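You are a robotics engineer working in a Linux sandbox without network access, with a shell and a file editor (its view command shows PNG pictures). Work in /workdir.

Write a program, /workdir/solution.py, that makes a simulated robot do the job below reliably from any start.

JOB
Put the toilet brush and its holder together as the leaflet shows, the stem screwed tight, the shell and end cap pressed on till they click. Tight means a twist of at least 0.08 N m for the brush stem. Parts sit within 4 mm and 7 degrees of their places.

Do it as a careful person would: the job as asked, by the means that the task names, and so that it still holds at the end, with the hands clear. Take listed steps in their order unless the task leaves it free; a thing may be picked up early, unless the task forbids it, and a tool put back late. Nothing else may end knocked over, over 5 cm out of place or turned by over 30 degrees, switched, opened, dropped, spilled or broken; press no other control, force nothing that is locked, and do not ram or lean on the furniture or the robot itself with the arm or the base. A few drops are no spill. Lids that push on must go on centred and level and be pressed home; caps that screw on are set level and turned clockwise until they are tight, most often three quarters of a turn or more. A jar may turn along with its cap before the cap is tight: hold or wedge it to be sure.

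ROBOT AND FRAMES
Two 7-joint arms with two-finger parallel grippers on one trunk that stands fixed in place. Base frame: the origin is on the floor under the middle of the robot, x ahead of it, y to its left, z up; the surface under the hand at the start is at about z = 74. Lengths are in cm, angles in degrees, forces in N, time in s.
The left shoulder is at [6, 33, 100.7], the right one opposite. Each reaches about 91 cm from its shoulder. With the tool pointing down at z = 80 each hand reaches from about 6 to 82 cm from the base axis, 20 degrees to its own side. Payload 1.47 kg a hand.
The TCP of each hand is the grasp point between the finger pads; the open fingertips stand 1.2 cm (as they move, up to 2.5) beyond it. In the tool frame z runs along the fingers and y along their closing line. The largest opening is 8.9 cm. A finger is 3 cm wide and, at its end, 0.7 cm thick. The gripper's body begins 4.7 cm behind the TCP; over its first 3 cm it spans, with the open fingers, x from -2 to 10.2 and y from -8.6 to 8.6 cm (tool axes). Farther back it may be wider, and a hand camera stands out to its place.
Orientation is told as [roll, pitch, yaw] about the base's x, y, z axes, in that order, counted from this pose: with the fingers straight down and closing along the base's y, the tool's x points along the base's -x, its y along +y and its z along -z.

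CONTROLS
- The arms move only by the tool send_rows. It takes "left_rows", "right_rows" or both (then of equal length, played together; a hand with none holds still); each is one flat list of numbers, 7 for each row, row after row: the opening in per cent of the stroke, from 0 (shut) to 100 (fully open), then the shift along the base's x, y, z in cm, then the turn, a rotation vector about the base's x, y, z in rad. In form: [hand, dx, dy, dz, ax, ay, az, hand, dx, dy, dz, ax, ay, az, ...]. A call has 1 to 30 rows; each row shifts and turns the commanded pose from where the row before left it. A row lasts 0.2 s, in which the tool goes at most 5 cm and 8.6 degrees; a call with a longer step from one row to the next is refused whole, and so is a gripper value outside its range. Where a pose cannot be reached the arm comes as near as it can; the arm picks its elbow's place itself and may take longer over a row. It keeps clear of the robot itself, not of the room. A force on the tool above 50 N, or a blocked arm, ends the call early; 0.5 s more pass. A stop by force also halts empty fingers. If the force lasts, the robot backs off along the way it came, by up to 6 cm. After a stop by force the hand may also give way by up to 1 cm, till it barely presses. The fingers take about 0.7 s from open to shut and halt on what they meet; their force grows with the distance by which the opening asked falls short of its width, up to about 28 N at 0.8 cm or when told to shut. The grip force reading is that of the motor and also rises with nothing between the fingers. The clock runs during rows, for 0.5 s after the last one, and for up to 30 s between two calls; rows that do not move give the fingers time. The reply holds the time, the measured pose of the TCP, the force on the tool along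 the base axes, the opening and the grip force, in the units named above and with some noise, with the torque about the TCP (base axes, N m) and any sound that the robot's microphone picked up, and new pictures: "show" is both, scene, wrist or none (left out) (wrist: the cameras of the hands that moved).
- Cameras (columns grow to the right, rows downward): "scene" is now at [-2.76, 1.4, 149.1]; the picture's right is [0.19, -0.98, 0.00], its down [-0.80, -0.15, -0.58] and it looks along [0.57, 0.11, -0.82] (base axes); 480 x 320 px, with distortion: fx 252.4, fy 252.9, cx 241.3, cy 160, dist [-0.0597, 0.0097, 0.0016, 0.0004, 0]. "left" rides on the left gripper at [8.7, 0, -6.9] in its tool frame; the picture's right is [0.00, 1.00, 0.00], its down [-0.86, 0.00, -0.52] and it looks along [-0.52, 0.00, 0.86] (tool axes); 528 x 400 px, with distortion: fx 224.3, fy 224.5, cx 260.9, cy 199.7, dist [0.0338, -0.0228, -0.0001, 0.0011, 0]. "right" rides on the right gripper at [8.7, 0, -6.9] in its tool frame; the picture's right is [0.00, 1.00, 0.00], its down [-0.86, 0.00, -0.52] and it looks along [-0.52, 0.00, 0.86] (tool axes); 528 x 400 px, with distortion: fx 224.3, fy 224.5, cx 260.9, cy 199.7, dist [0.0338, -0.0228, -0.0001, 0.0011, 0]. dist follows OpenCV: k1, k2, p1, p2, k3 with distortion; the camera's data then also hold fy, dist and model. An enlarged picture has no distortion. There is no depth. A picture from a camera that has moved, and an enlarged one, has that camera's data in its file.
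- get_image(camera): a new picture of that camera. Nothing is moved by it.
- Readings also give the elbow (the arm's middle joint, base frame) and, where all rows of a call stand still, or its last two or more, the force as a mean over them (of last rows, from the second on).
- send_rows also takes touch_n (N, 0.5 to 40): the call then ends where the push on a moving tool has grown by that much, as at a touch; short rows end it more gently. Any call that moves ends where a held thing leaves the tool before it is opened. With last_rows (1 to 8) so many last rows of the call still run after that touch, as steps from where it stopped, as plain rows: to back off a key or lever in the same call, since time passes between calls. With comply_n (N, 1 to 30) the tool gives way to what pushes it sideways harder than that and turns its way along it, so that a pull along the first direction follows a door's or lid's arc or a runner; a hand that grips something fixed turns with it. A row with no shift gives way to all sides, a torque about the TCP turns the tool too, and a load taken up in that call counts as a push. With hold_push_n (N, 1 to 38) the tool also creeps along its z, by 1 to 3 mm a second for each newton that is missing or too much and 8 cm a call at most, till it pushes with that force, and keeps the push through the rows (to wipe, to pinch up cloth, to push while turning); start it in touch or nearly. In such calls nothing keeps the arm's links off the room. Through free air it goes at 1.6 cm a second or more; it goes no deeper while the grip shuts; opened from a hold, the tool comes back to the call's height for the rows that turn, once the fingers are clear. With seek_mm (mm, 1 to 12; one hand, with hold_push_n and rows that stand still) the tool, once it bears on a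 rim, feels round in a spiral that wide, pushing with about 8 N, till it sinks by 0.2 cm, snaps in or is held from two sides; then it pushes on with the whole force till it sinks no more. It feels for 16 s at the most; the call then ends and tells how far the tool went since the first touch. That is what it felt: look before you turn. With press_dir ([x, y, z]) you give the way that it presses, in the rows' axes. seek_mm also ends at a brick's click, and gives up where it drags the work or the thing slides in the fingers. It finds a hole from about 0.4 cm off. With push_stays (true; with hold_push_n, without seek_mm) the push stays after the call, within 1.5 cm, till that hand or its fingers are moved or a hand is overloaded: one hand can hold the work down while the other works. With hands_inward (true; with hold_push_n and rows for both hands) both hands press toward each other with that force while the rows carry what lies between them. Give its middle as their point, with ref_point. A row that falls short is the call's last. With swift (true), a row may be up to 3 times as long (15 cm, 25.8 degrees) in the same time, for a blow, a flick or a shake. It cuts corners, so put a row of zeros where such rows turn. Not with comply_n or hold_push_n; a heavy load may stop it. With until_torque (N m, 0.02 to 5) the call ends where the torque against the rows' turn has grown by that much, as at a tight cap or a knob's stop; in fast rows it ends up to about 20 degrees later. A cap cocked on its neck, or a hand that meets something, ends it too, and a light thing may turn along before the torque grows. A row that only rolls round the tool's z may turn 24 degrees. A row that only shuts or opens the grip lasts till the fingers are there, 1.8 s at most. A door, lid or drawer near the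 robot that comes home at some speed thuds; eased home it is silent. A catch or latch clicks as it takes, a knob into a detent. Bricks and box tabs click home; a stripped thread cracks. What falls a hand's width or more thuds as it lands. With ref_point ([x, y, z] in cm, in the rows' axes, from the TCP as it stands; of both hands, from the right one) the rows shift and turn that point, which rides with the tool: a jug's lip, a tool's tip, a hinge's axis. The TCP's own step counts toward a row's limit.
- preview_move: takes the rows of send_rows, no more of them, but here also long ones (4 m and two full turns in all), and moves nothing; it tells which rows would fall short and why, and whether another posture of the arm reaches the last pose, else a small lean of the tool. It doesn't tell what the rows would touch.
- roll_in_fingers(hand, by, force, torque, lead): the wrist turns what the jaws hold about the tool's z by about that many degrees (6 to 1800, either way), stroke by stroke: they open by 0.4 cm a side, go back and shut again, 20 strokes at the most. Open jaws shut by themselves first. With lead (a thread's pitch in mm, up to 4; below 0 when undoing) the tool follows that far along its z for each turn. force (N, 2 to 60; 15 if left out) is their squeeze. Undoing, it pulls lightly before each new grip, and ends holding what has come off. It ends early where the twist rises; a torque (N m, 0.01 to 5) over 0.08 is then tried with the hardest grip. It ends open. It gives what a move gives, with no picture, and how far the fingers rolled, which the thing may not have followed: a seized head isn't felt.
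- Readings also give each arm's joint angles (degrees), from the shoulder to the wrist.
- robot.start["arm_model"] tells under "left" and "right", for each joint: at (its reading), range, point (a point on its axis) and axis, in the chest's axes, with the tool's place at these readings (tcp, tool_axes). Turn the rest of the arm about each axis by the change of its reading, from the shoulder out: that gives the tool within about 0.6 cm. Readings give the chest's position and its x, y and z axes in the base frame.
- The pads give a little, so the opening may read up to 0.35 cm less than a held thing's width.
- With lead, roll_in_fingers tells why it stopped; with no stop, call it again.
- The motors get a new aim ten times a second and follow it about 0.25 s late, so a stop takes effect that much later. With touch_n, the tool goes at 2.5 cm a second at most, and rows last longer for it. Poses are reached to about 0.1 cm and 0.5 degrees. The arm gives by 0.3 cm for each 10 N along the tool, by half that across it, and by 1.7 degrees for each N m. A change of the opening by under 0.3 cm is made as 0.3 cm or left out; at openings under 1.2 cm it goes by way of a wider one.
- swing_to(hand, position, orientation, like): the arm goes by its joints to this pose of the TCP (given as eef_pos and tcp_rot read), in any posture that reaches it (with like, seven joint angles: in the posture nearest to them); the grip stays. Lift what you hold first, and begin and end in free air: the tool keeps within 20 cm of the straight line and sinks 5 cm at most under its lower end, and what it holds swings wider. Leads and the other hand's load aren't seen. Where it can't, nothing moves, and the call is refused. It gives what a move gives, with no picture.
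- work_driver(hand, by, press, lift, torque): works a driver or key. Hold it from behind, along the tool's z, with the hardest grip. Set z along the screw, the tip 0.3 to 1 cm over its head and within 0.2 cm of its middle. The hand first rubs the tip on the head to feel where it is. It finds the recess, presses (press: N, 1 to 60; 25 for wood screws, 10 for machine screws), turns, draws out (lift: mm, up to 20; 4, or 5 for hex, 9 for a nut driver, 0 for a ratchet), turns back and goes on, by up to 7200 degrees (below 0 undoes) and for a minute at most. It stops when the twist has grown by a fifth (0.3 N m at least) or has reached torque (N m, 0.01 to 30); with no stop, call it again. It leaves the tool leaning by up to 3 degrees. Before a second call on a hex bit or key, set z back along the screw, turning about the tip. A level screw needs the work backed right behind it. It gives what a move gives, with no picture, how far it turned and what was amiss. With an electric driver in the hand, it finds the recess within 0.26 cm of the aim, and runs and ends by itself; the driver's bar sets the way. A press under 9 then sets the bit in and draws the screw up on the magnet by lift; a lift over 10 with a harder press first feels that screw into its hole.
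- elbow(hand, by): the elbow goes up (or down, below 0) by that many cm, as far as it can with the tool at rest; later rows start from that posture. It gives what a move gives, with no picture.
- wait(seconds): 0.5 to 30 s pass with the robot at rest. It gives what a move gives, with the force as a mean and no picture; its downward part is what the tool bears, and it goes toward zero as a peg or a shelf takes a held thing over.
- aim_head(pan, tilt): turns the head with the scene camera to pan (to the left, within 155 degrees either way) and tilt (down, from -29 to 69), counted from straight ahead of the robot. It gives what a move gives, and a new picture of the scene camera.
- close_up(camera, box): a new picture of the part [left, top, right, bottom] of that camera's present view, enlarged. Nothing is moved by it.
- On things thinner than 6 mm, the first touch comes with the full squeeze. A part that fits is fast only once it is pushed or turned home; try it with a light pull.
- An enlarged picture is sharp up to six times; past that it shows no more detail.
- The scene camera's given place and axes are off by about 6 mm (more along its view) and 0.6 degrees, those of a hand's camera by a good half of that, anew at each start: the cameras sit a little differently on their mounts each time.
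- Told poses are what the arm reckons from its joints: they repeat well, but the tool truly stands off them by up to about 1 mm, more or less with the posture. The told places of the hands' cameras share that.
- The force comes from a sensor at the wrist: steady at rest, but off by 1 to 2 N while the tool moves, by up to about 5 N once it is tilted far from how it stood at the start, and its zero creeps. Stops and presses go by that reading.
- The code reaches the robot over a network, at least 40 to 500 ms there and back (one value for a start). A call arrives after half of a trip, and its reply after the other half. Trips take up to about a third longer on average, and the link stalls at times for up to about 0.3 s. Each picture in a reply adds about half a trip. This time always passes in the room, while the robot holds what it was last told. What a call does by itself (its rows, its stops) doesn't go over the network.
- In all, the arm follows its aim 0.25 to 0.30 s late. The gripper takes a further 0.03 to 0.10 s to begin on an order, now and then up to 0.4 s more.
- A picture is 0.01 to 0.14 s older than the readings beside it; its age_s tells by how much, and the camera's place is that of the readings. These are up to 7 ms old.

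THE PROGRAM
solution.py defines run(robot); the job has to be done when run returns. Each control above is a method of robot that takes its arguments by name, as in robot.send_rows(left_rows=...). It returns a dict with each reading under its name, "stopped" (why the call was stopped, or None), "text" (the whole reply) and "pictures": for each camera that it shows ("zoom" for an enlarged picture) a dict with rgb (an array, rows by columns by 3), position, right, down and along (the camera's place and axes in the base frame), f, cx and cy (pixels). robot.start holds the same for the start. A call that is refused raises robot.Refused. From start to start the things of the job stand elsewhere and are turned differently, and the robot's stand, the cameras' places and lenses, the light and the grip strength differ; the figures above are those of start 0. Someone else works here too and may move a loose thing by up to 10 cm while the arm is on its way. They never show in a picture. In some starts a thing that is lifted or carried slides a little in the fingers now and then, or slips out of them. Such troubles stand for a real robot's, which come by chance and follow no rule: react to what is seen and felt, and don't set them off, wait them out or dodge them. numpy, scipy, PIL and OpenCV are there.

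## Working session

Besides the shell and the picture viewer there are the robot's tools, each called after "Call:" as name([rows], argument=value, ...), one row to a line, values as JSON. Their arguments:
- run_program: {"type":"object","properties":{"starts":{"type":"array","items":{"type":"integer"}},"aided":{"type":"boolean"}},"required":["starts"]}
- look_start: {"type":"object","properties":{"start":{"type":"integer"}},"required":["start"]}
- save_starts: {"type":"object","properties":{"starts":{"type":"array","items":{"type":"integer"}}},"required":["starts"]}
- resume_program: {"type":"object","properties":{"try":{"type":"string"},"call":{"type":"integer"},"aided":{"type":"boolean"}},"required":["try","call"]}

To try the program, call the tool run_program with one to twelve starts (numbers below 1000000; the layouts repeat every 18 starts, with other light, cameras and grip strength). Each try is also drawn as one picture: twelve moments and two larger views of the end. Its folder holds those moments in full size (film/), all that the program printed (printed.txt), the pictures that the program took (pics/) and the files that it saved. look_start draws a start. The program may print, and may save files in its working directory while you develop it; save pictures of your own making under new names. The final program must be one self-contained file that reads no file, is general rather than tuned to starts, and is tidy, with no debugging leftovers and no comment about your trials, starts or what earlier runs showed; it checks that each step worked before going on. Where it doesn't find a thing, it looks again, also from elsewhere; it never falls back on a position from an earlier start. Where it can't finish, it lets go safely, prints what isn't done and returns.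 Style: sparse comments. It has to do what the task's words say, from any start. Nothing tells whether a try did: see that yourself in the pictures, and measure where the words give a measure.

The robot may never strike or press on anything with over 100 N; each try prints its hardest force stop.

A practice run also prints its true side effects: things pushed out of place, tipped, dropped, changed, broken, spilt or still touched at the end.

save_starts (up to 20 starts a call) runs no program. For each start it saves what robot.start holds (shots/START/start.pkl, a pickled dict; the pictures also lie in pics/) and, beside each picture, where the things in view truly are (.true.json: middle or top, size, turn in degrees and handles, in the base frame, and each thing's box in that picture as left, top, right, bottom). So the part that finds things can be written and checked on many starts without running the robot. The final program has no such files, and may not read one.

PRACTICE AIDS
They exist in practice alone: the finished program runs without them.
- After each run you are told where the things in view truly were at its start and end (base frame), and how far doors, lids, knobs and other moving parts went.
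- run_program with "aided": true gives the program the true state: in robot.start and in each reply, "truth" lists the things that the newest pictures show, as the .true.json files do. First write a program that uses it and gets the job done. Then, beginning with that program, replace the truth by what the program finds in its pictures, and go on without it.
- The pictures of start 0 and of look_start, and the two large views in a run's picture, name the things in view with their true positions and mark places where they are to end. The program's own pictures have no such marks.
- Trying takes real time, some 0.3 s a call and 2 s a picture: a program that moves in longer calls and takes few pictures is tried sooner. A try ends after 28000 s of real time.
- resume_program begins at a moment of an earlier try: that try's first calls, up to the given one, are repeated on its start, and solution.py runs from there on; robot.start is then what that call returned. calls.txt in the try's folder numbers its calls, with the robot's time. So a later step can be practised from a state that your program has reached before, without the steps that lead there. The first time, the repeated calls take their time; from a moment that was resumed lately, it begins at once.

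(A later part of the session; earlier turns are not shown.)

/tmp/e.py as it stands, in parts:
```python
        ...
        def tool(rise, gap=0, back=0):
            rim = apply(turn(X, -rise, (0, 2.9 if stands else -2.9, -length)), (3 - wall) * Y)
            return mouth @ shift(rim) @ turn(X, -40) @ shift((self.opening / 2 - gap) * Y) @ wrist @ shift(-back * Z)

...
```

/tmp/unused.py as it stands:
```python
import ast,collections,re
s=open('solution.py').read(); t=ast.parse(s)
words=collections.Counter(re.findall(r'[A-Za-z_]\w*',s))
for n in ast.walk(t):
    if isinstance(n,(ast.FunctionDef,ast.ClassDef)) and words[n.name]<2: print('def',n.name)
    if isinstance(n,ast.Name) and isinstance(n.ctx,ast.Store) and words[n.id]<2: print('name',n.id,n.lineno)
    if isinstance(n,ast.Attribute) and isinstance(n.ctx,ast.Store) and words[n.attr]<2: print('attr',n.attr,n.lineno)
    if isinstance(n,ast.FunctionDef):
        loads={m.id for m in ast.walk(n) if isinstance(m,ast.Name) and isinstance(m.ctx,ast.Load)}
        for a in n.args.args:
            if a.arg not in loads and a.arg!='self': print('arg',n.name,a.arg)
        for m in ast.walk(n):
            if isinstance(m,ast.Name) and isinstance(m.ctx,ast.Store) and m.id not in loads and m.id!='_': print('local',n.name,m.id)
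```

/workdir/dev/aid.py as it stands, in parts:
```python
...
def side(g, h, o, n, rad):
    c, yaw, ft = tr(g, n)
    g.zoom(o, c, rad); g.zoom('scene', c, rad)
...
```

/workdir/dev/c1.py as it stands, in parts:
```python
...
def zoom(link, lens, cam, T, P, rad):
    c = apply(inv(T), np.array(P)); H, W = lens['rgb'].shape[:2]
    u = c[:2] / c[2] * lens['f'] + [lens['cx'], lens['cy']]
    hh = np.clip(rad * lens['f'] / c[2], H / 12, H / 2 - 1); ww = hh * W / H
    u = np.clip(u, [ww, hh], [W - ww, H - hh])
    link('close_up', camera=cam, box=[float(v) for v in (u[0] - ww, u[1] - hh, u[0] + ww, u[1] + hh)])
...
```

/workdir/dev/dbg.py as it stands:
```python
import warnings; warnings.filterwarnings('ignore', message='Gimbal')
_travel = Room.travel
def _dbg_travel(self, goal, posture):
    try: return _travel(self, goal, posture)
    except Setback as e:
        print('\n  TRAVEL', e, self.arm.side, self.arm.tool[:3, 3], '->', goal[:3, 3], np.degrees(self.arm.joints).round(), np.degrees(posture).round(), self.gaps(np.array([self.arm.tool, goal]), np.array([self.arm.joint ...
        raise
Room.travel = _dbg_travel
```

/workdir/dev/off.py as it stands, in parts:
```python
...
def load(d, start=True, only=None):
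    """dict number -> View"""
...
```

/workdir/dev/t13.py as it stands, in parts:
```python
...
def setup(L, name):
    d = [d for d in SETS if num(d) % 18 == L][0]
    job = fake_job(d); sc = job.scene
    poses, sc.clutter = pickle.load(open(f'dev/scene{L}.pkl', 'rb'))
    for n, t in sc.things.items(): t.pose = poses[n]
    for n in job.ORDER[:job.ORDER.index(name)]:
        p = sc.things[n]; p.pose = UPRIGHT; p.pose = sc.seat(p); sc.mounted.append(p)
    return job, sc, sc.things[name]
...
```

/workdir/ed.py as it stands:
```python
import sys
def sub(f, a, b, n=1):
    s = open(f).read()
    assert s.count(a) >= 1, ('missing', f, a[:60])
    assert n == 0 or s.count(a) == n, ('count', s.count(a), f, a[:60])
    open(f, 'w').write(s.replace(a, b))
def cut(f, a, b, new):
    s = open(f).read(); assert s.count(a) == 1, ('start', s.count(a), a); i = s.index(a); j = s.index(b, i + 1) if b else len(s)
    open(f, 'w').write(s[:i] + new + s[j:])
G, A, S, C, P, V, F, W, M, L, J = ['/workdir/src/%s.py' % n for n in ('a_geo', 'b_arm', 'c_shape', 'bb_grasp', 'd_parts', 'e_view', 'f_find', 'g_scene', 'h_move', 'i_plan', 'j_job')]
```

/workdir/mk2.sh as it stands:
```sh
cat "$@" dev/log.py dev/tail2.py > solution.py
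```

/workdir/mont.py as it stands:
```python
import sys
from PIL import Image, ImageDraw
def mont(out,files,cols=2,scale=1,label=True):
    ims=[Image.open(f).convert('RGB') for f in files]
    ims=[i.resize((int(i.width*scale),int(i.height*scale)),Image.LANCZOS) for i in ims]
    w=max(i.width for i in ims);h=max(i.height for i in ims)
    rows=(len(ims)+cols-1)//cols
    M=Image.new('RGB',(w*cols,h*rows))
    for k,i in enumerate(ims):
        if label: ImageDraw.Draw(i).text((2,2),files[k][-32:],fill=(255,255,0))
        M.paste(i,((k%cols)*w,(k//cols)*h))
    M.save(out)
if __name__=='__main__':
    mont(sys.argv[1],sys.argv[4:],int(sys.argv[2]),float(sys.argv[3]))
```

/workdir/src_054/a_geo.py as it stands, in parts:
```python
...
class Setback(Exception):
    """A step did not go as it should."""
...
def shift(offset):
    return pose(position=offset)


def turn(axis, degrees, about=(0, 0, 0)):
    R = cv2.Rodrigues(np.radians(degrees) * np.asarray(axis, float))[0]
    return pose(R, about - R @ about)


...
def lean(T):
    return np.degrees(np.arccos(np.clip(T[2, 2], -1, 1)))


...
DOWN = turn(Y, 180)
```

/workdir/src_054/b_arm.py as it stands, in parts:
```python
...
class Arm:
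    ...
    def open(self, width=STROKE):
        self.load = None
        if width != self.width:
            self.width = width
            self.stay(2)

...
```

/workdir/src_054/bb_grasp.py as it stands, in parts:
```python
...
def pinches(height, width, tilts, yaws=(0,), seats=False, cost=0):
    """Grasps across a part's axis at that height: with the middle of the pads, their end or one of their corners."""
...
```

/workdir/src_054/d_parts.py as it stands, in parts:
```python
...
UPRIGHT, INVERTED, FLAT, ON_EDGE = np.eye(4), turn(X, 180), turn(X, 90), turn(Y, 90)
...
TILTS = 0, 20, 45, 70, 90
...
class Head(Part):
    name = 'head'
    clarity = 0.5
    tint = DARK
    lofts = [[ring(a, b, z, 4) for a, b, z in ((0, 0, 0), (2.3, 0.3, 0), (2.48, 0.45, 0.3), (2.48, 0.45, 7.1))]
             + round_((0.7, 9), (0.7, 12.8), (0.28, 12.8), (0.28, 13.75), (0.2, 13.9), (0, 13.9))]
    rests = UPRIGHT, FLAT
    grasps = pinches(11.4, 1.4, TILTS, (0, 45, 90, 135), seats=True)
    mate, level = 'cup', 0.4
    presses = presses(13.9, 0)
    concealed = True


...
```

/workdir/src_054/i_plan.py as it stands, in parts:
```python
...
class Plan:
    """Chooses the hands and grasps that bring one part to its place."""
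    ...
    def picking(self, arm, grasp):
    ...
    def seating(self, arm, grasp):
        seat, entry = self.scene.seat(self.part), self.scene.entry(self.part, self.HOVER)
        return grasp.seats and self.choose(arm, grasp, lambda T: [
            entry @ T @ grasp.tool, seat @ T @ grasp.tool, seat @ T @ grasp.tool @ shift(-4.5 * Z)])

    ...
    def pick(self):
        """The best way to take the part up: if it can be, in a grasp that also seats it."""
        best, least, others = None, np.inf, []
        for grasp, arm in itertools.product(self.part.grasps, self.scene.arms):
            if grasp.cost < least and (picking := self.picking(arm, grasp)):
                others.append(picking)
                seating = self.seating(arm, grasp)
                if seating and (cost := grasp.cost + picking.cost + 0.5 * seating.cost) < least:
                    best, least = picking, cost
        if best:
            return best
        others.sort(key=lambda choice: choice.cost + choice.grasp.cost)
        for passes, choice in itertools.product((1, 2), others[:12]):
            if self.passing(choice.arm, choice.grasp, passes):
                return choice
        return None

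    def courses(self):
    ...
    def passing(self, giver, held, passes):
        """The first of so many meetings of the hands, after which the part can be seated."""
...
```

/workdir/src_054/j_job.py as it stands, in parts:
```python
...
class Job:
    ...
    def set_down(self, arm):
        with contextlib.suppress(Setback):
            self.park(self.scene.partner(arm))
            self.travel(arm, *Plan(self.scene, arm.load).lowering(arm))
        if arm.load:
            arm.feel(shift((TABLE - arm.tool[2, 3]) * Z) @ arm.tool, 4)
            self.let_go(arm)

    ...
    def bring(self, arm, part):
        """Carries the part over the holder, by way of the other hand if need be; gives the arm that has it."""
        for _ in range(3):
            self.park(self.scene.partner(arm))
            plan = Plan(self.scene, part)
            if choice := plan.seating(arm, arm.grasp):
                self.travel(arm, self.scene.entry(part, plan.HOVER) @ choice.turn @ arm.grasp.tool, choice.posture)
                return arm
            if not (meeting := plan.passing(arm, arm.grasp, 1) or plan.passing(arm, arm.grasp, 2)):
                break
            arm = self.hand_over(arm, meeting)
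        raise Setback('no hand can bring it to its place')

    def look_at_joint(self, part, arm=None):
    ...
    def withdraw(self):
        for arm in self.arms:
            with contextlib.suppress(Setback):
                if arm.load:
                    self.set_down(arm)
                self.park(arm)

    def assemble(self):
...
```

Call:
resume_program(try="054_start1066", call=78, aided=true)

```text
start 1066: the program ran to its end; ended at 313 s after 152 calls; force stops 0; side effects: none; picture: runs/055_start1066/film.png
truly, at the start (base frame, cm): holder foot middle [55.6, 22.2, 74.9], turned -150.0 degrees; drip cup middle [47.6, 46.9, 79.6], turned 74.0 degrees; brush head middle [63.5, 4.4, 80.9], turned 140.0 degrees; splash guard middle [37.4, 14.5, 75.2], turned 131.0 degrees; handle grip middle [53.4, -19.9, 79.0], turned -84.0 degrees; holder shell middle [73.1, 55.4, 76.9], turned -99.0 degrees; brush stem middle [57.6, -16.7, 83.0], turned -86.0 degrees; end cap middle [54.7, 32.5, 75.0], turned -55.0 degrees; brush parts board middle [47.2, -11.9, 75.6], turned -86.0 degrees; cistern block box middle [61.0, -28.5, 78.1], turned -86.0 degrees; cistern block box middle [70.0, -28.0, 78.1], turned -96.0 degrees; yellow display tray left front ear middle [56.1, -43.9, 74.1], turned to 0.0 degrees (shut 90.0, open 0.0); yellow display tray left inner wall middle [65.5, -38.1, 74.1], turned to 0.0 degrees (shut 90.0, open 0.0); yellow display tray left wall top middle [65.5, -41.0, 74.1], turned to 0.0 degrees (shut 90.0, open 0.0)
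truly, at the end (base frame, cm): holder foot middle [55.6, 22.2, 74.9], turned -150.0 degrees; drip cup middle [55.7, 22.3, 81.7], turned 31.0 degrees; brush head middle [63.5, 4.4, 80.9], turned 140.0 degrees; splash guard middle [37.4, 14.5, 75.2], turned 131.0 degrees; handle grip middle [53.4, -19.9, 79.0], turned -84.0 degrees; holder shell middle [55.6, 22.2, 80.1], turned -149.0 degrees; brush stem middle [57.6, -16.7, 83.0], turned -86.0 degrees; end cap middle [54.7, 32.5, 75.0], turned -55.0 degrees; cistern block box middle [61.0, -28.5, 78.1], turned -86.0 degrees; holder parts board middle [46.0, 51.1, 74.5], turned -76.0 degrees; yellow display tray left front ear middle [56.1, -43.9, 74.1], turned to 0.0 degrees (shut 90.0, open 0.0); brush parts board middle [47.2, -11.9, 75.6], turned -86.0 degrees
truly, parts that move: yellow display tray left front ear turns from 90 (shut) to 0 (open) degrees: 0 at the start, 0 to 0 on the way, 0 at the end; yellow display tray left inner wall turns from 90 (shut) to 0 (open) degrees: 0 at the start, 0 to 0 on the way, 0 at the end; yellow display tray left wall top turns from 90 (shut) to 0 (open) degrees: 0 at the start, 0 to 0 on the way, 0 at the end; yellow display tray left outer wall turns from 90 (shut) to 0 (open) degrees: 0 at the start, 0 to 0 on the way, 0 at the end
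```

```bash
cd /workdir; cat src/*.py > solution.py; sed -n '/>> attempt/,$p' runs/055_start1066/printed.txt | grep -v -E ' pic | swin' | cut -c1-170 | head -32; grep -E '^[a-z]+: ' runs/055_start1066/printed.txt; cat dev/t21.py dev/env.py
```

```text
>> attempt shell
  V11 measure lrs foot [55.6  22.13 74.84] l0 e1.15/1.18 err[-0.  -0.1 -0.1]
  V12 measure lrs cup [47.7  46.74 79.65] l0 e1.05/1.07 err[ 0.1 -0.2  0. ] ; guard [37.44 14.48 75.21] l0 e0.97/1.00 err[ 0. -0.  0.] ; grip [ 53.36 -19.99  78.96] l0 e1
  V13 measure lrs shell [80.84 54.11 79.31] l0 e1.18/1.27 err[ 0.  -0.3  0.1]
  flip shell [ 0. -0.  1.] 0.115
>> take shell 
 #58 t199 send2 L  [34.03, 60.17, 113.07] [-0.4, -23.7, -67.6] F [1.3, -0.3, 0.2] op 3.55 
 #61 t206 send2 L  [73.66, 55.34, 88.46] [39.9, 0.2, -100.4] F [0.3, 0.9, 0.8] op 3.55 
  V14 measure lrs shell [80.9  54.09 79.34] l0 e1.07/1.17 err[ 0.1 -0.3  0.1]
  flip shell [-0. -0.  1.] 0.209
 #65 t208 send2 L  [73.53, 55.39, 88.48] [40.2, -0.3, -99.9] F [0.1, 0.7, 0.7] op 3.55 
 #66 t212 send18 L {'touch_n': 6} [77.51, 54.62, 83.86] [40.0, 0.2, -100.4] F [0.1, 0.9, 1.0] op 3.55 
 #67 t215 send12 L  [71.21, 55.9, 81.9] [40.0, 0.2, -99.9] F [0.0, 0.5, 0.9] op 3.55 
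 #68 t216 send2 L  [71.24, 55.88, 82.01] [40.4, 0.2, -100.0] F [0.7, 0.4, 3.5] op 0.36 
<< take left c3.5 seatsTrue [ 0.    2.75 10.5 ] [ 0.  0. -1.]
 #69 t219 send9 L  [71.2, 55.92, 87.86] [39.9, 0.2, -99.9] F [0.2, 0.5, -0.1] op 0.36 
  V15 measure lrs shell [76.62 54.66 85.64] l40 e1.13/1.18 err[ 0.1 -0.2  0.1]
 #73 t222 send6 L  [67.45, 56.58, 92.5] [39.8, 0.2, -99.9] F [0.4, 0.7, -0.1] op 0.36 
 #77 t228 send7 L  [54.19, 24.51, 88.66] [0.1, -0.1, -150.0] F [0.3, -0.1, -1.0] op 0.36 
>> insert left shell
  V16 measure lrs shell [55.41 21.86 82.92] l2 e1.08/1.17 err[-0.1 -0.2  0. ] ; foot [55.5  21.97 74.92] l0 e0.84/1.01 err[-0.1 -0.2  0. ]
 #81 t231 send7 L {'touch_n': 6} [54.41, 24.75, 87.55] [0.1, -1.6, -150.0] F [0.8, -0.2, -1.0] op 0.36 
 #82 t233 send9 L {'touch_n': 5} [54.47, 24.74, 85.92] [0.1, -1.6, -150.5] F [0.6, -0.2, 0.3] op 0.36 stopped in row 9 (left hand): the force on the tool changed by as mu
 #83 t235 send2 L  [54.47, 24.74, 85.92] [0.1, -1.6, -150.5] F [0.9, -0.1, 0.1] op 2.28 
 #84 t237 send7 L  [54.58, 24.77, 91.0] [0.1, -1.6, -150.5] F [0.6, -0.3, 0.2] op 2.28 
>> press shell 
 #85 t238 send2 L  [54.58, 24.78, 90.97] [0.1, -1.6, -150.5] F [0.7, -0.4, 0.1] op 8.87 
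  V17 measure lrs shell [55.52 21.96 80.17] l0 e0.95/1.17 err[-0.1 -0.2 -0. ] ; foot [55.48 21.96 74.92] l0 e0.77/1.00 err[-0.1 -0.2  0. ]
 #90 t242 send2 L  [55.49, 21.97, 87.75] [0.1, 0.0, -150.4] F [0.8, -0.2, 0.1] op 8.87 
 #91 t246 send21 L {'touch_n': 6} [55.56, 21.94, 80.81] [-0.3, 0.1, -150.4] F [0.4, -0.2, 1.0] op 8.87 stopped in row 20 (left hand): the force on the tool changed by as 
 #92 t248 send5 L {'touch_n': 6} [55.57, 21.94, 80.79] [0.0, 0.2, -149.9] F [0.0, -0.3, 1.1] op 8.87 stopped in row 5 (left hand): the force on the tool changed by as muc
 #93 t250 send6 L {'hold_push_n': 15, 'press_dir': [0, 0, -1]} [55.63, 21.93, 80.78] [0.0, 0.5, -149.9] F [-6.2, 1.7, 15.3] op 8.87 
# random drops: can the part be taken, at once or after ideal nudges?
exec(open('dev/t13.py').read().split("if __name__")[0])
import time
rng = np.random.default_rng(1)
for name in sys.argv[2:]:
    res = []; t0 = time.time()
    for L in (0, 3, 6, 9, 14):
        job, sc, part = setup(L, name); src = part.middle; foot = sc.things['foot'].middle
        room = Room(sc, job.arms[0], part, True); n = 0
        while n < int(sys.argv[1]):
            rests = [r for r in part.rests if not (r is UPRIGHT and name in ('head', 'stem', 'grip'))]
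            i = rng.integers(len(rests)); R = turn(Z, rng.uniform(0, 360)) @ rests[i] @ shift(-part.shape.middle)
            p = src + rng.uniform(0, 1) * (foot - src) + rng.normal(0, 6, 3); part.pose = shift(p) @ R
            fl = sc.floor(part.skin); part.pose = shift((fl.max() - part.skin[:, 2].min()) * Z) @ part.pose
            if np.ptp(fl) or room.tree.query(part.skin)[0].min() < 0.4 or norm((part.middle - foot)[:2]) < 5 or sc.things['leaflet'].covers(part.middle[None])[0]: continue
            n += 1; start = part.middle; out = 'X'
            try:
                for k in range(5):
                    if Plan(sc, part).pick(): out = str(k); break
                    part.pose = shift(Plan(sc, part).nudging().way) @ part.pose
            except Setback: out = 'N'
            res.append(out)
            if out in 'XN': print('  ', name, L, out, 'rest', i, start.round(0), part.middle.round(0), part.pose[:3, 2].round(1), 'foot', foot[:2].round(0), 'picks', sum(bool(pl.picking(a, g)) for pl in [Plan(sc, part)] for a in job.arms for g in part.grasps), 'near', [(t.name, round(float(cKDTree(t.skin).query(part.skin)[0].min()), 1)) for t in sc.found if t is not part and cKDTree(t.skin).query(part.skin)[0].min() < 4])
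    print(name, ''.join(res), round(time.time() - t0), 's', flush=True)
import os; os.environ['OMP_NUM_THREADS'] = os.environ['OPENBLAS_NUM_THREADS'] = '1'
import glob
for f in sorted(glob.glob('/workdir/src/*.py')) + ['/workdir/dev/off.py']: exec(compile(open(f).read(), f, 'exec'))
cv2.setNumThreads(1)
SETS = sorted(glob.glob('runs/01[67]_start*'), key=lambda d: int(d.split('start')[1]) % 18)
def num(d): return int(d.split('start')[1])
def short(t): return type(t).__name__.lower()
```

```bash
cd /workdir && sed 's#/workdir/src/#/workdir/src_054/#' dev/env.py > dev/env_old.py; sed 's#dev/env.py#dev/env_old.py#' dev/t13.py > dev/t13o.py; sed 's#dev/t13.py#dev/t13o.py#' dev/t21.py > dev/t21o.py
(timeout 560 python3 dev/t21.py 5 shell cup head guard stem grip cap > /tmp/a.txt 2>&1 & timeout 560 python3 dev/t21o.py 5 shell cup head guard stem grip cap > /tmp/b.txt 2>&1; wait); echo NEW; cut -c1-220 /tmp/a.txt; echo OLD; cut -c1-220 /tmp/b.txt
```

```text
NEW
shell 0000000000000000000000000 22 s
   cup 6 N rest 3 [58. 37. 79.] [49. 37. 79.] [-0. -0. -1.] foot [60. 25.] picks 10 near [('board', 1.0)]
   cup 6 N rest 3 [49. 32. 79.] [51. 38. 79.] [ 0.  0. -1.] foot [60. 25.] picks 14 near [('board', 0.1)]
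cup 0000000000N0N000000000000 70 s
   head 0 N rest 0 [47.  2. 75.] [47.  2. 75.] [0.7 0.7 0. ] foot [49. 13.] picks 0 near [('rack', 1.0), ('foot', 2.1), ('grip', 1.6), ('shell', 3.5)]
   head 3 N rest 0 [53. 16. 75.] [55. 14. 75.] [-0.6  0.8  0. ] foot [48. 10.] picks 0 near [('foot', 1.2), ('cup', 3.7), ('leaflet', 0.6), ('shell', 2.6)]
   head 9 N rest 0 [30. 16. 75.] [31.  5. 75.] [0.6 0.8 0. ] foot [41. 17.] picks 4 near [('rack', 0.1), ('foot', 3.9)]
   head 9 X rest 0 [39. 30. 75.] [51. 35. 75.] [0.7 0.7 0. ] foot [41. 17.] picks 4 near [('board', 3.0)]
   head 9 X rest 0 [35. 10. 75.] [33.  4. 75.] [ 1.  -0.2  0. ] foot [41. 17.] picks 8 near [('rack', 3.3)]
   head 9 X rest 0 [35.  7. 75.] [34.  3. 75.] [ 1.  -0.2  0. ] foot [41. 17.] picks 8 near [('rack', 1.8)]
   head 9 N rest 0 [34.  6. 75.] [37.  2. 75.] [ 0.9 -0.4  0. ] foot [41. 17.] picks 0 near [('rack', 0.5)]
head 0N00110N0100000NXXXN00101 224 s
guard 0000000000000000000000000 28 s
   stem 6 N rest 0 [72. 12. 75.] [71. 27. 75.] [ 0.1 -1.   0. ] foot [60. 25.] picks 0 near [('leaflet', 0.1)]
stem 01000101000100N0000010000 100 s
grip 0000000000000000000010000 61 s
OLD
shell 0000000000000000000000000 22 s
   cup 6 N rest 3 [58. 37. 79.] [49. 37. 79.] [-0. -0. -1.] foot [60. 25.] picks 10 near [('board', 1.0)]
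   cup 6 N rest 3 [49. 32. 79.] [51. 38. 79.] [ 0.  0. -1.] foot [60. 25.] picks 14 near [('board', 0.1)]
cup 0000000000N0N000000000000 69 s
   head 0 N rest 0 [47.  2. 75.] [47.  2. 75.] [0.7 0.7 0. ] foot [49. 13.] picks 0 near [('rack', 1.0), ('foot', 2.1), ('grip', 1.6), ('shell', 3.5)]
   head 9 N rest 0 [30. 16. 75.] [31.  5. 75.] [0.6 0.8 0. ] foot [41. 17.] picks 4 near [('rack', 0.1), ('foot', 3.9)]
   head 9 X rest 0 [39. 30. 75.] [51. 35. 75.] [0.7 0.7 0. ] foot [41. 17.] picks 4 near [('board', 3.0)]
   head 9 X rest 0 [35. 10. 75.] [39.  2. 75.] [ 1.  -0.2  0. ] foot [41. 17.] picks 0 near [('rack', 0.7)]
   head 9 X rest 0 [35.  7. 75.] [34.  3. 75.] [ 1.  -0.2  0. ] foot [41. 17.] picks 8 near [('rack', 1.8)]
   head 9 N rest 0 [34.  6. 75.] [37.  2. 75.] [ 0.9 -0.4  0. ] foot [41. 17.] picks 0 near [('rack', 0.5)]
head 0N0011020100000NXXXN00101 213 s
guard 0000000000000000000000000 29 s
   stem 6 N rest 0 [72. 12. 75.] [71. 27. 75.] [ 0.1 -1.   0. ] foot [60. 25.] picks 0 near [('leaflet', 0.1)]
stem 01000101000100N0000010000 102 s
grip 0000000000000000000010000 62 s
```

```bash
cd /workdir && cat > dev/t51.py <<'E'
exec(open('dev/t13.py').read().split("if __name__")[0])
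job, sc, part = setup(9, 'head'); part.pose = shift((34, 3, 74.7)) @ turn(Z, 80) @ FLAT @ shift(-part.shape.middle); pl = Plan(sc, part)
print('head seatable tilts', {a.side: sorted({round(lean(g.tool @ DOWN)) for g in part.grasps if pl.seating(a, g)}) for a in job.arms})
print('head picks', [(a.side[0], round(lean(g.tool @ DOWN)), g.tool[:3, 1].round(1).tolist()) for a in job.arms for g in part.grasps if pl.picking(a, g)])
job, sc, part = setup(6, 'cup'); part.pose = shift((49, 37, 78.85)) @ turn(Z, 30) @ INVERTED @ shift(-part.shape.middle); pl = Plan(sc, part)
print('cup seatable', {a.side: sorted({round(lean(g.tool @ DOWN)) for g in part.grasps if pl.seating(a, g)}) for a in job.arms})
print('cup picks', [(a.side[0], round(lean(g.tool @ DOWN)), bool(pl.passing(a, g, 1)), bool(pl.passing(a, g, 2))) for a in job.arms for g in part.grasps if pl.picking(a, g)])
print([(round(lean(g.tool @ DOWN)), g.seats) for g in part.grasps if not g.raising])
E
timeout 500 python3 dev/t51.py; python3 - <<'E'
import glob,os,json
from mont import mont
R='runs/054_start1074'
fs=sorted([f for f in glob.glob(R+'/pics/*zoom.png')],key=lambda f:int(os.path.basename(f).split('_')[0]))
for i,f in enumerate(fs):
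    p=json.load(open(f[:-4]+'.json'))['position']
    if p[2]<95 and abs(p[1]-1)<14 and abs(p[0]-41)<15: break
mont('pics/m1.png',fs[i-1:i+8],3,0.7)
E
```

```text
head seatable tilts {'left': [0, 20, 45, 70, 90], 'right': [0, 20, 45, 70, 90]}
head picks [('l', 90, [-1.0, 0.0, 0.0]), ('l', 90, [-1.0, 0.0, 0.0]), ('l', 90, [-1.0, 0.0, 0.0]), ('l', 90, [-1.0, 0.0, 0.0]), ('r', 90, [-1.0, 0.0, 0.0]), ('r', 90, [-1.0, 0.0, 0.0]), ('r', 90, [-1.0, 0.0, 0.0]), ('r', 90, [-1.0, 0.0, 0.0])]
cup seatable {'left': [0, 20], 'right': []}
cup picks [('l', 135, False, False), ('l', 135, False, False), ('l', 180, False, False), ('l', 135, False, False), ('l', 135, False, False), ('l', 180, False, False), ('l', 135, False, False), ('l', 135, False, False), ('l', 135, False, False), ('l', 135, False, False), ('r', 135, True, False), ('r', 135, True, False), ('r', 135, True, False), ('r', 135, True, False), ('r', 135, True, False), ('r', 135, True, False), ('r', 135, True, False), ('r', 135, True, False)]
[(0, True), (135, False), (90, False), (90, False), (135, False), (180, False), (0, True), (135, False), (90, False), (90, False), (135, False), (180, False), (20, True), (20, True), (20, True), (20, True), (135, False), (135, False), (90, False), (90, False), (90, False), (90, False), (135, False), (135, False), (45, True), (45, True), (45, True), (45, True), (20, True), (20, True), (20, True), (20, True), (45, True), (45, True), (45, True), (45, True)]
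```

View /workdir/pics/m1.png

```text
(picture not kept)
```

```bash
cd /workdir; cat > /tmp/e.py <<'E'
from ed import *
sub(P, "grasps = pinches(11.4, 1.4, TILTS, (0, 45, 90, 135), seats=True)", "grasps = pinches(11.4, 1.4, TILTS, (0, 45, 90, 135), seats=True) + pinches(4, 4.96, (70, 90, 110, 135), (90,))")
sub(L, '''        """The best way to take the part up: if it can be, in a grasp that also seats it."""''',
       '''        """The best way to take the part up: if it can be, in a grasp that also seats it, or else passes it on."""''')
sub(L, '''                return choice
        return None
''', '''                return choice
        return others[0] if others else None
''')
sub(J, '''        raise Setback('no hand can bring it to its place')
''', '''        self.set_down(arm)
        raise Setback('it had to be put down for a new grasp')
''')
E
PYTHONPATH=. python3 /tmp/e.py; cat > dev/y6.py <<'E'
_whole = run
def run(robot):
    Job.ORDER = Job.ORDER[:3]
    picking = Plan.picking
    Plan.picking = lambda self, arm, grasp: None if self.part.name == 'head' and grasp.seats and lean(self.part.pose) > 60 else picking(self, arm, grasp)
    _whole(robot)
E
bash mk2.sh src/*.py dev/y6.py; (timeout 900 python3 dev/t21.py 5 cup head > /tmp/a.txt 2>&1 &)
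```

```text
(no output)
```

Call:
run_program(starts=[1074], aided=true)

```text
start 1074: the program ran to its end; ended at 387 s after 281 calls; force stops 0; side effects: none; picture: runs/056_start1074/film.png
truly, at the start (base frame, cm): holder foot middle [48.5, 15.3, 74.9], turned -134.0 degrees; drip cup middle [45.2, 42.7, 79.6], turned -20.0 degrees; brush head middle [41.4, 1.3, 75.0], turned 17.0 degrees; splash guard middle [51.0, 52.5, 76.0], turned 1.0 degrees; handle grip middle [53.8, -21.6, 79.0], turned -81.0 degrees; holder shell middle [31.6, 28.2, 76.9], turned -160.0 degrees; brush stem middle [49.6, -23.8, 83.0], turned -93.0 degrees; end cap middle [32.3, 17.3, 75.0], turned 84.0 degrees; brush parts board middle [39.9, -17.7, 75.6], turned -93.0 degrees; cistern block box middle [56.0, -33.5, 78.1], turned -86.0 degrees; brush leaflet middle [73.3, 17.3, 87.3], turned -90.0 degrees; cistern block box middle [65.0, -33.0, 78.1], turned -96.0 degrees; yellow display tray left front ear middle [51.1, -48.9, 74.1], turned to 0.0 degrees (shut 90.0, open 0.0); yellow display tray left inner wall middle [60.5, -43.1, 74.1], turned to 0.0 degrees (shut 90.0, open 0.0); yellow display tray left wall top middle [60.5, -46.0, 74.1], turned to 0.0 degrees (shut 90.0, open 0.0); holder parts board middle [41.2, 45.3, 74.5], turned -94.0 degrees
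truly, at the end (base frame, cm): holder foot middle [48.5, 15.3, 74.9], turned -133.0 degrees; drip cup middle [48.5, 15.3, 81.7], turned 48.0 degrees; brush head middle [48.5, 15.2, 84.2], turned 49.0 degrees; splash guard middle [51.0, 52.5, 76.0], turned 1.0 degrees; handle grip middle [53.8, -21.6, 79.0], turned -81.0 degrees; holder shell middle [48.5, 15.3, 80.1], turned 47.0 degrees; brush stem middle [49.6, -23.8, 83.0], turned -93.0 degrees; end cap middle [32.3, 17.3, 75.0], turned 84.0 degrees; cistern block box middle [56.0, -33.5, 78.1], turned -86.0 degrees; brush parts board middle [39.9, -17.7, 75.6], turned -93.0 degrees; yellow display tray left front ear middle [51.1, -48.9, 74.1], turned to 0.0 degrees (shut 90.0, open 0.0); holder parts board middle [41.2, 45.3, 74.5], turned -94.0 degrees; bleach ticket middle [48.6, 77.2, 77.1], turned -90.0 degrees; cistern block box middle [65.0, -33.0, 78.1], turned -96.0 degrees; small toilet cleaner bottle middle [61.5, 70.1, 82.9], turned 78.0 degrees; yellow display tray left inner wall middle [60.5, -43.1, 74.1], turned to 0.0 degrees (shut 90.0, open 0.0)
truly, parts that move: yellow display tray left front ear turns from 90 (shut) to 0 (open) degrees: 0 at the start, 0 to 0 on the way, 0 at the end; yellow display tray left inner wall turns from 90 (shut) to 0 (open) degrees: 0 at the start, 0 to 0 on the way, 0 at the end; yellow display tray left wall top turns from 90 (shut) to 0 (open) degrees: 0 at the start, 0 to 0 on the way, 0 at the end; yellow display tray left outer wall turns from 90 (shut) to 0 (open) degrees: 0 at the start, 0 to 0 on the way, 0 at the end; yellow display tray left back ear turns from 90 (shut) to 0 (open) degrees: 0 at the start, 0 to 0 on the way, 0 at the end
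```

```bash
cd /workdir && cat src/*.py > solution.py; R=$(ls -d runs/*_start1074 | tail -1); echo $R; sed -n '/>> attempt head/,$p' $R/printed.txt | grep -v -E ' pic | swin' | cut -c1-150 | head -50; cut -c1-200 /tmp/a.txt
```

```text
runs/056_start1074
>> attempt head
  V26 measure lrs foot [48.44 15.41 74.93] l0 e1.04/1.09 err[-0.1  0.1  0. ] ; cup [48.44 15.42 81.69] l0 e1.24/1.33 err[-0.1  0.1 -0. ]
  V27 measure lrs guard [50.91 52.78 76.05] l1 e0.94/0.96 err[-0.1  0.3  0. ] ; grip [ 53.82 -21.55  79.04] l0 e1.04/1.06 err[0. 0. 0.] ; cap [32.25 1
  V28 measure lrs head [41.36  1.3  75.03] l90 e1.04/1.07 err[-0.  0.  0.]
>> take head 
 #161 t226 send2 L  [34.02, 60.02, 113.22] [0.0, -24.1, -68.0] F [0.2, -0.1, -0.4] op 7.2 
 #165 t236 send7 L  [42.27, -1.53, 82.58] [0.7, 0.3, 107.0] F [0.4, -0.1, 0.5] op 7.2 
  V29 measure lrs head [41.37  1.18 75.18] l89 e1.04/1.07 err[-0.  -0.1  0.2]
 #169 t238 send2 L  [42.31, -1.83, 82.7] [-0.4, -1.2, 107.5] F [0.0, 0.1, 0.2] op 7.2 
 #170 t243 send18 L {'touch_n': 6} [42.24, -1.71, 76.62] [-0.3, -1.2, 107.0] F [0.2, 0.1, 0.2] op 7.2 
 #171 t244 send2 L  [42.24, -1.71, 76.64] [-0.4, -1.2, 107.0] F [0.0, 0.2, 0.3] op 0.0 
 #172 t246 send2 L  [42.25, -1.71, 76.64] [-0.4, -1.2, 107.0] F [0.1, 0.2, 0.1] op 7.13 
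 #173 t248 send2 L  [42.24, -1.71, 76.64] [-0.4, -1.2, 107.0] F [0.1, 0.0, 0.2] op 7.13 
 #174 t250 send7 L  [42.3, -1.78, 82.74] [-0.4, -1.7, 107.5] F [0.2, 0.0, -0.1] op 7.13 
head: the fingers did not get hold of it
>> attempt head
 #175 t252 send6 L  [42.25, -1.77, 88.78] [-0.4, -1.7, 107.5] F [-0.2, 0.3, 0.1] op 7.13 
 #179 t261 send2 L  [33.91, 60.0, 113.13] [-0.1, -23.9, -68.0] F [0.1, 0.0, 0.0] op 7.13 
 #180 t263 send2 L  [33.91, 60.0, 113.13] [-0.2, -23.9, -68.0] F [-0.1, -0.2, 0.0] op 8.88 
  V30 measure lrs foot [48.43 15.39 74.91] l0 e1.03/1.10 err[-0.1  0.1  0. ] ; cup [48.43 15.4  81.68] l0 e1.25/1.33 err[-0.1  0.1 -0. ]
  V31 measure lrs guard [50.91 52.74 76.06] l1 e0.95/0.97 err[-0.1  0.2  0.1] ; grip [ 53.8  -21.57  79.07] l0 e1.03/1.06 err[0.  0.  0.1] ; cap [32.2
  V32 measure lrs head [41.37  1.18 75.18] l89 e0.04/0.07 err[ 8.5 -1.3  0.2]
  V33 search lrslrslrs head [32.87  2.49 75.16] l95 e1.15/1.16 err[-0.  -0.   0.2]
  V34 measure lrs head [32.86  2.61 75.  ] l91 e1.06/1.09 err[-0.   0.1  0. ]
>> take head 
 #205 t278 send2 R  [37.34, -35.8, 111.23] [0.0, -23.9, 71.8] F [0.2, 1.0, -0.2] op 7.2 
 #209 t285 send2 R  [32.33, -0.27, 82.54] [-2.1, -0.9, -106.2] F [0.2, 0.4, -0.3] op 7.2 
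  V35 measure lrs head [32.91  2.67 74.99] l90 e1.11/1.14 err[ 0.   0.2 -0. ]
 #213 t287 send2 R  [32.18, -0.08, 82.66] [-0.6, 0.0, -106.4] F [0.0, 0.4, -0.2] op 7.2 
 #214 t292 send18 R {'touch_n': 6} [32.08, -0.22, 76.58] [-0.4, -0.4, -106.4] F [0.2, 0.4, 0.0] op 7.2 
 #215 t293 send2 R  [32.07, -0.23, 76.6] [-0.3, -0.4, -106.4] F [-0.1, 0.3, 0.0] op 5.08 
<< take right c0.3 seatsFalse [0.   1.58 4.  ] [-0. -1. -0.]
 #216 t296 send9 R  [32.1, -0.21, 82.57] [-0.3, -0.4, -106.4] F [-0.1, 0.2, -1.0] op 5.08 
  V36 measure lrs head [32.92  2.62 81.02] l90 e1.20/1.25 err[0.  0.1 0. ]
>> hand_over right 
 #224 t305 send2 R  [45.72, -9.19, 87.28] [54.5, 29.7, -54.9] F [0.6, 1.4, -0.2] op 5.08 
>> take head 
 #225 t307 send2 L  [33.89, 60.02, 113.13] [-0.1, -23.9, -68.0] F [-0.1, 0.1, 0.1] op 3.63 
 #229 t317 send7 L  [39.22, 1.87, 93.68] [44.7, 45.4, 179.8] F [-0.1, -0.2, 0.3] op 3.63 
  V37 measure lrs head [44.9  -5.98 87.93] l60 e1.00/1.22 err[-0.2  0.   0. ]
 #233 t320 send2 L  [39.13, 2.08, 93.53] [45.8, 44.3, -178.9] F [-0.2, -0.5, 0.3] op 3.63 
 #234 t324 send18 L {'touch_n': 6} [42.26, -2.3, 90.7] [44.9, 44.7, -179.5] F [0.2, 0.3, 0.2] op 3.63 
 #235 t326 send2 L  [42.3, -2.24, 90.57] [44.8, 44.6, -179.6] F [0.4, 0.6, 0.2] op 1.4 
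<< take left c0.0 seatsTrue [-0.    0.   12.31] [ 0.  0. -1.]
 #236 t327 send2 R  [45.79, -9.2, 87.28] [54.7, 29.8, -54.7] F [0.5, 1.4, 0.1] op 6.92 
 #237 t329 send7 R  [43.23, -12.72, 89.83] [54.7, 29.8, -54.8] F [0.7, 1.3, 0.2] op 6.92 
 #238 t332 send6 R  [43.23, -12.78, 95.78] [54.7, 29.8, -54.7] F [0.8, 1.4, 0.2] op 6.92 
 #243 t341 send7 R  [37.32, -35.83, 111.1] [0.1, -24.0, 72.0] F [0.1, 1.0, -0.4] op 6.92 
 #244 t342 send2 R  [37.32, -35.83, 111.1] [0.1, -24.0, 72.0] F [0.2, 1.0, -0.4] op 8.88 
 #251 t353 send7 L  [48.45, 15.41, 101.34] [0.1, -0.2, -133.1] F [0.1, -0.2, -0.2] op 1.4 
   cup 0 N rest 1 [37. 13. 77.] [37. 13. 77.] [-0.1 -1.   0.1] foot [49. 13.] picks 0 near [('foot', 0.8), ('guard', 3.2), ('shell', 1.8)]
cup 0N00000000000000000000000 47 s
head 0000101010000000111000010 103 s
```

```bash
cd /workdir && cat src/*.py > solution.py; awk 'length>120' solution.py | wc -l; python3 /tmp/unused.py; cp -r src src_057
```

```text
0
def __call__
```

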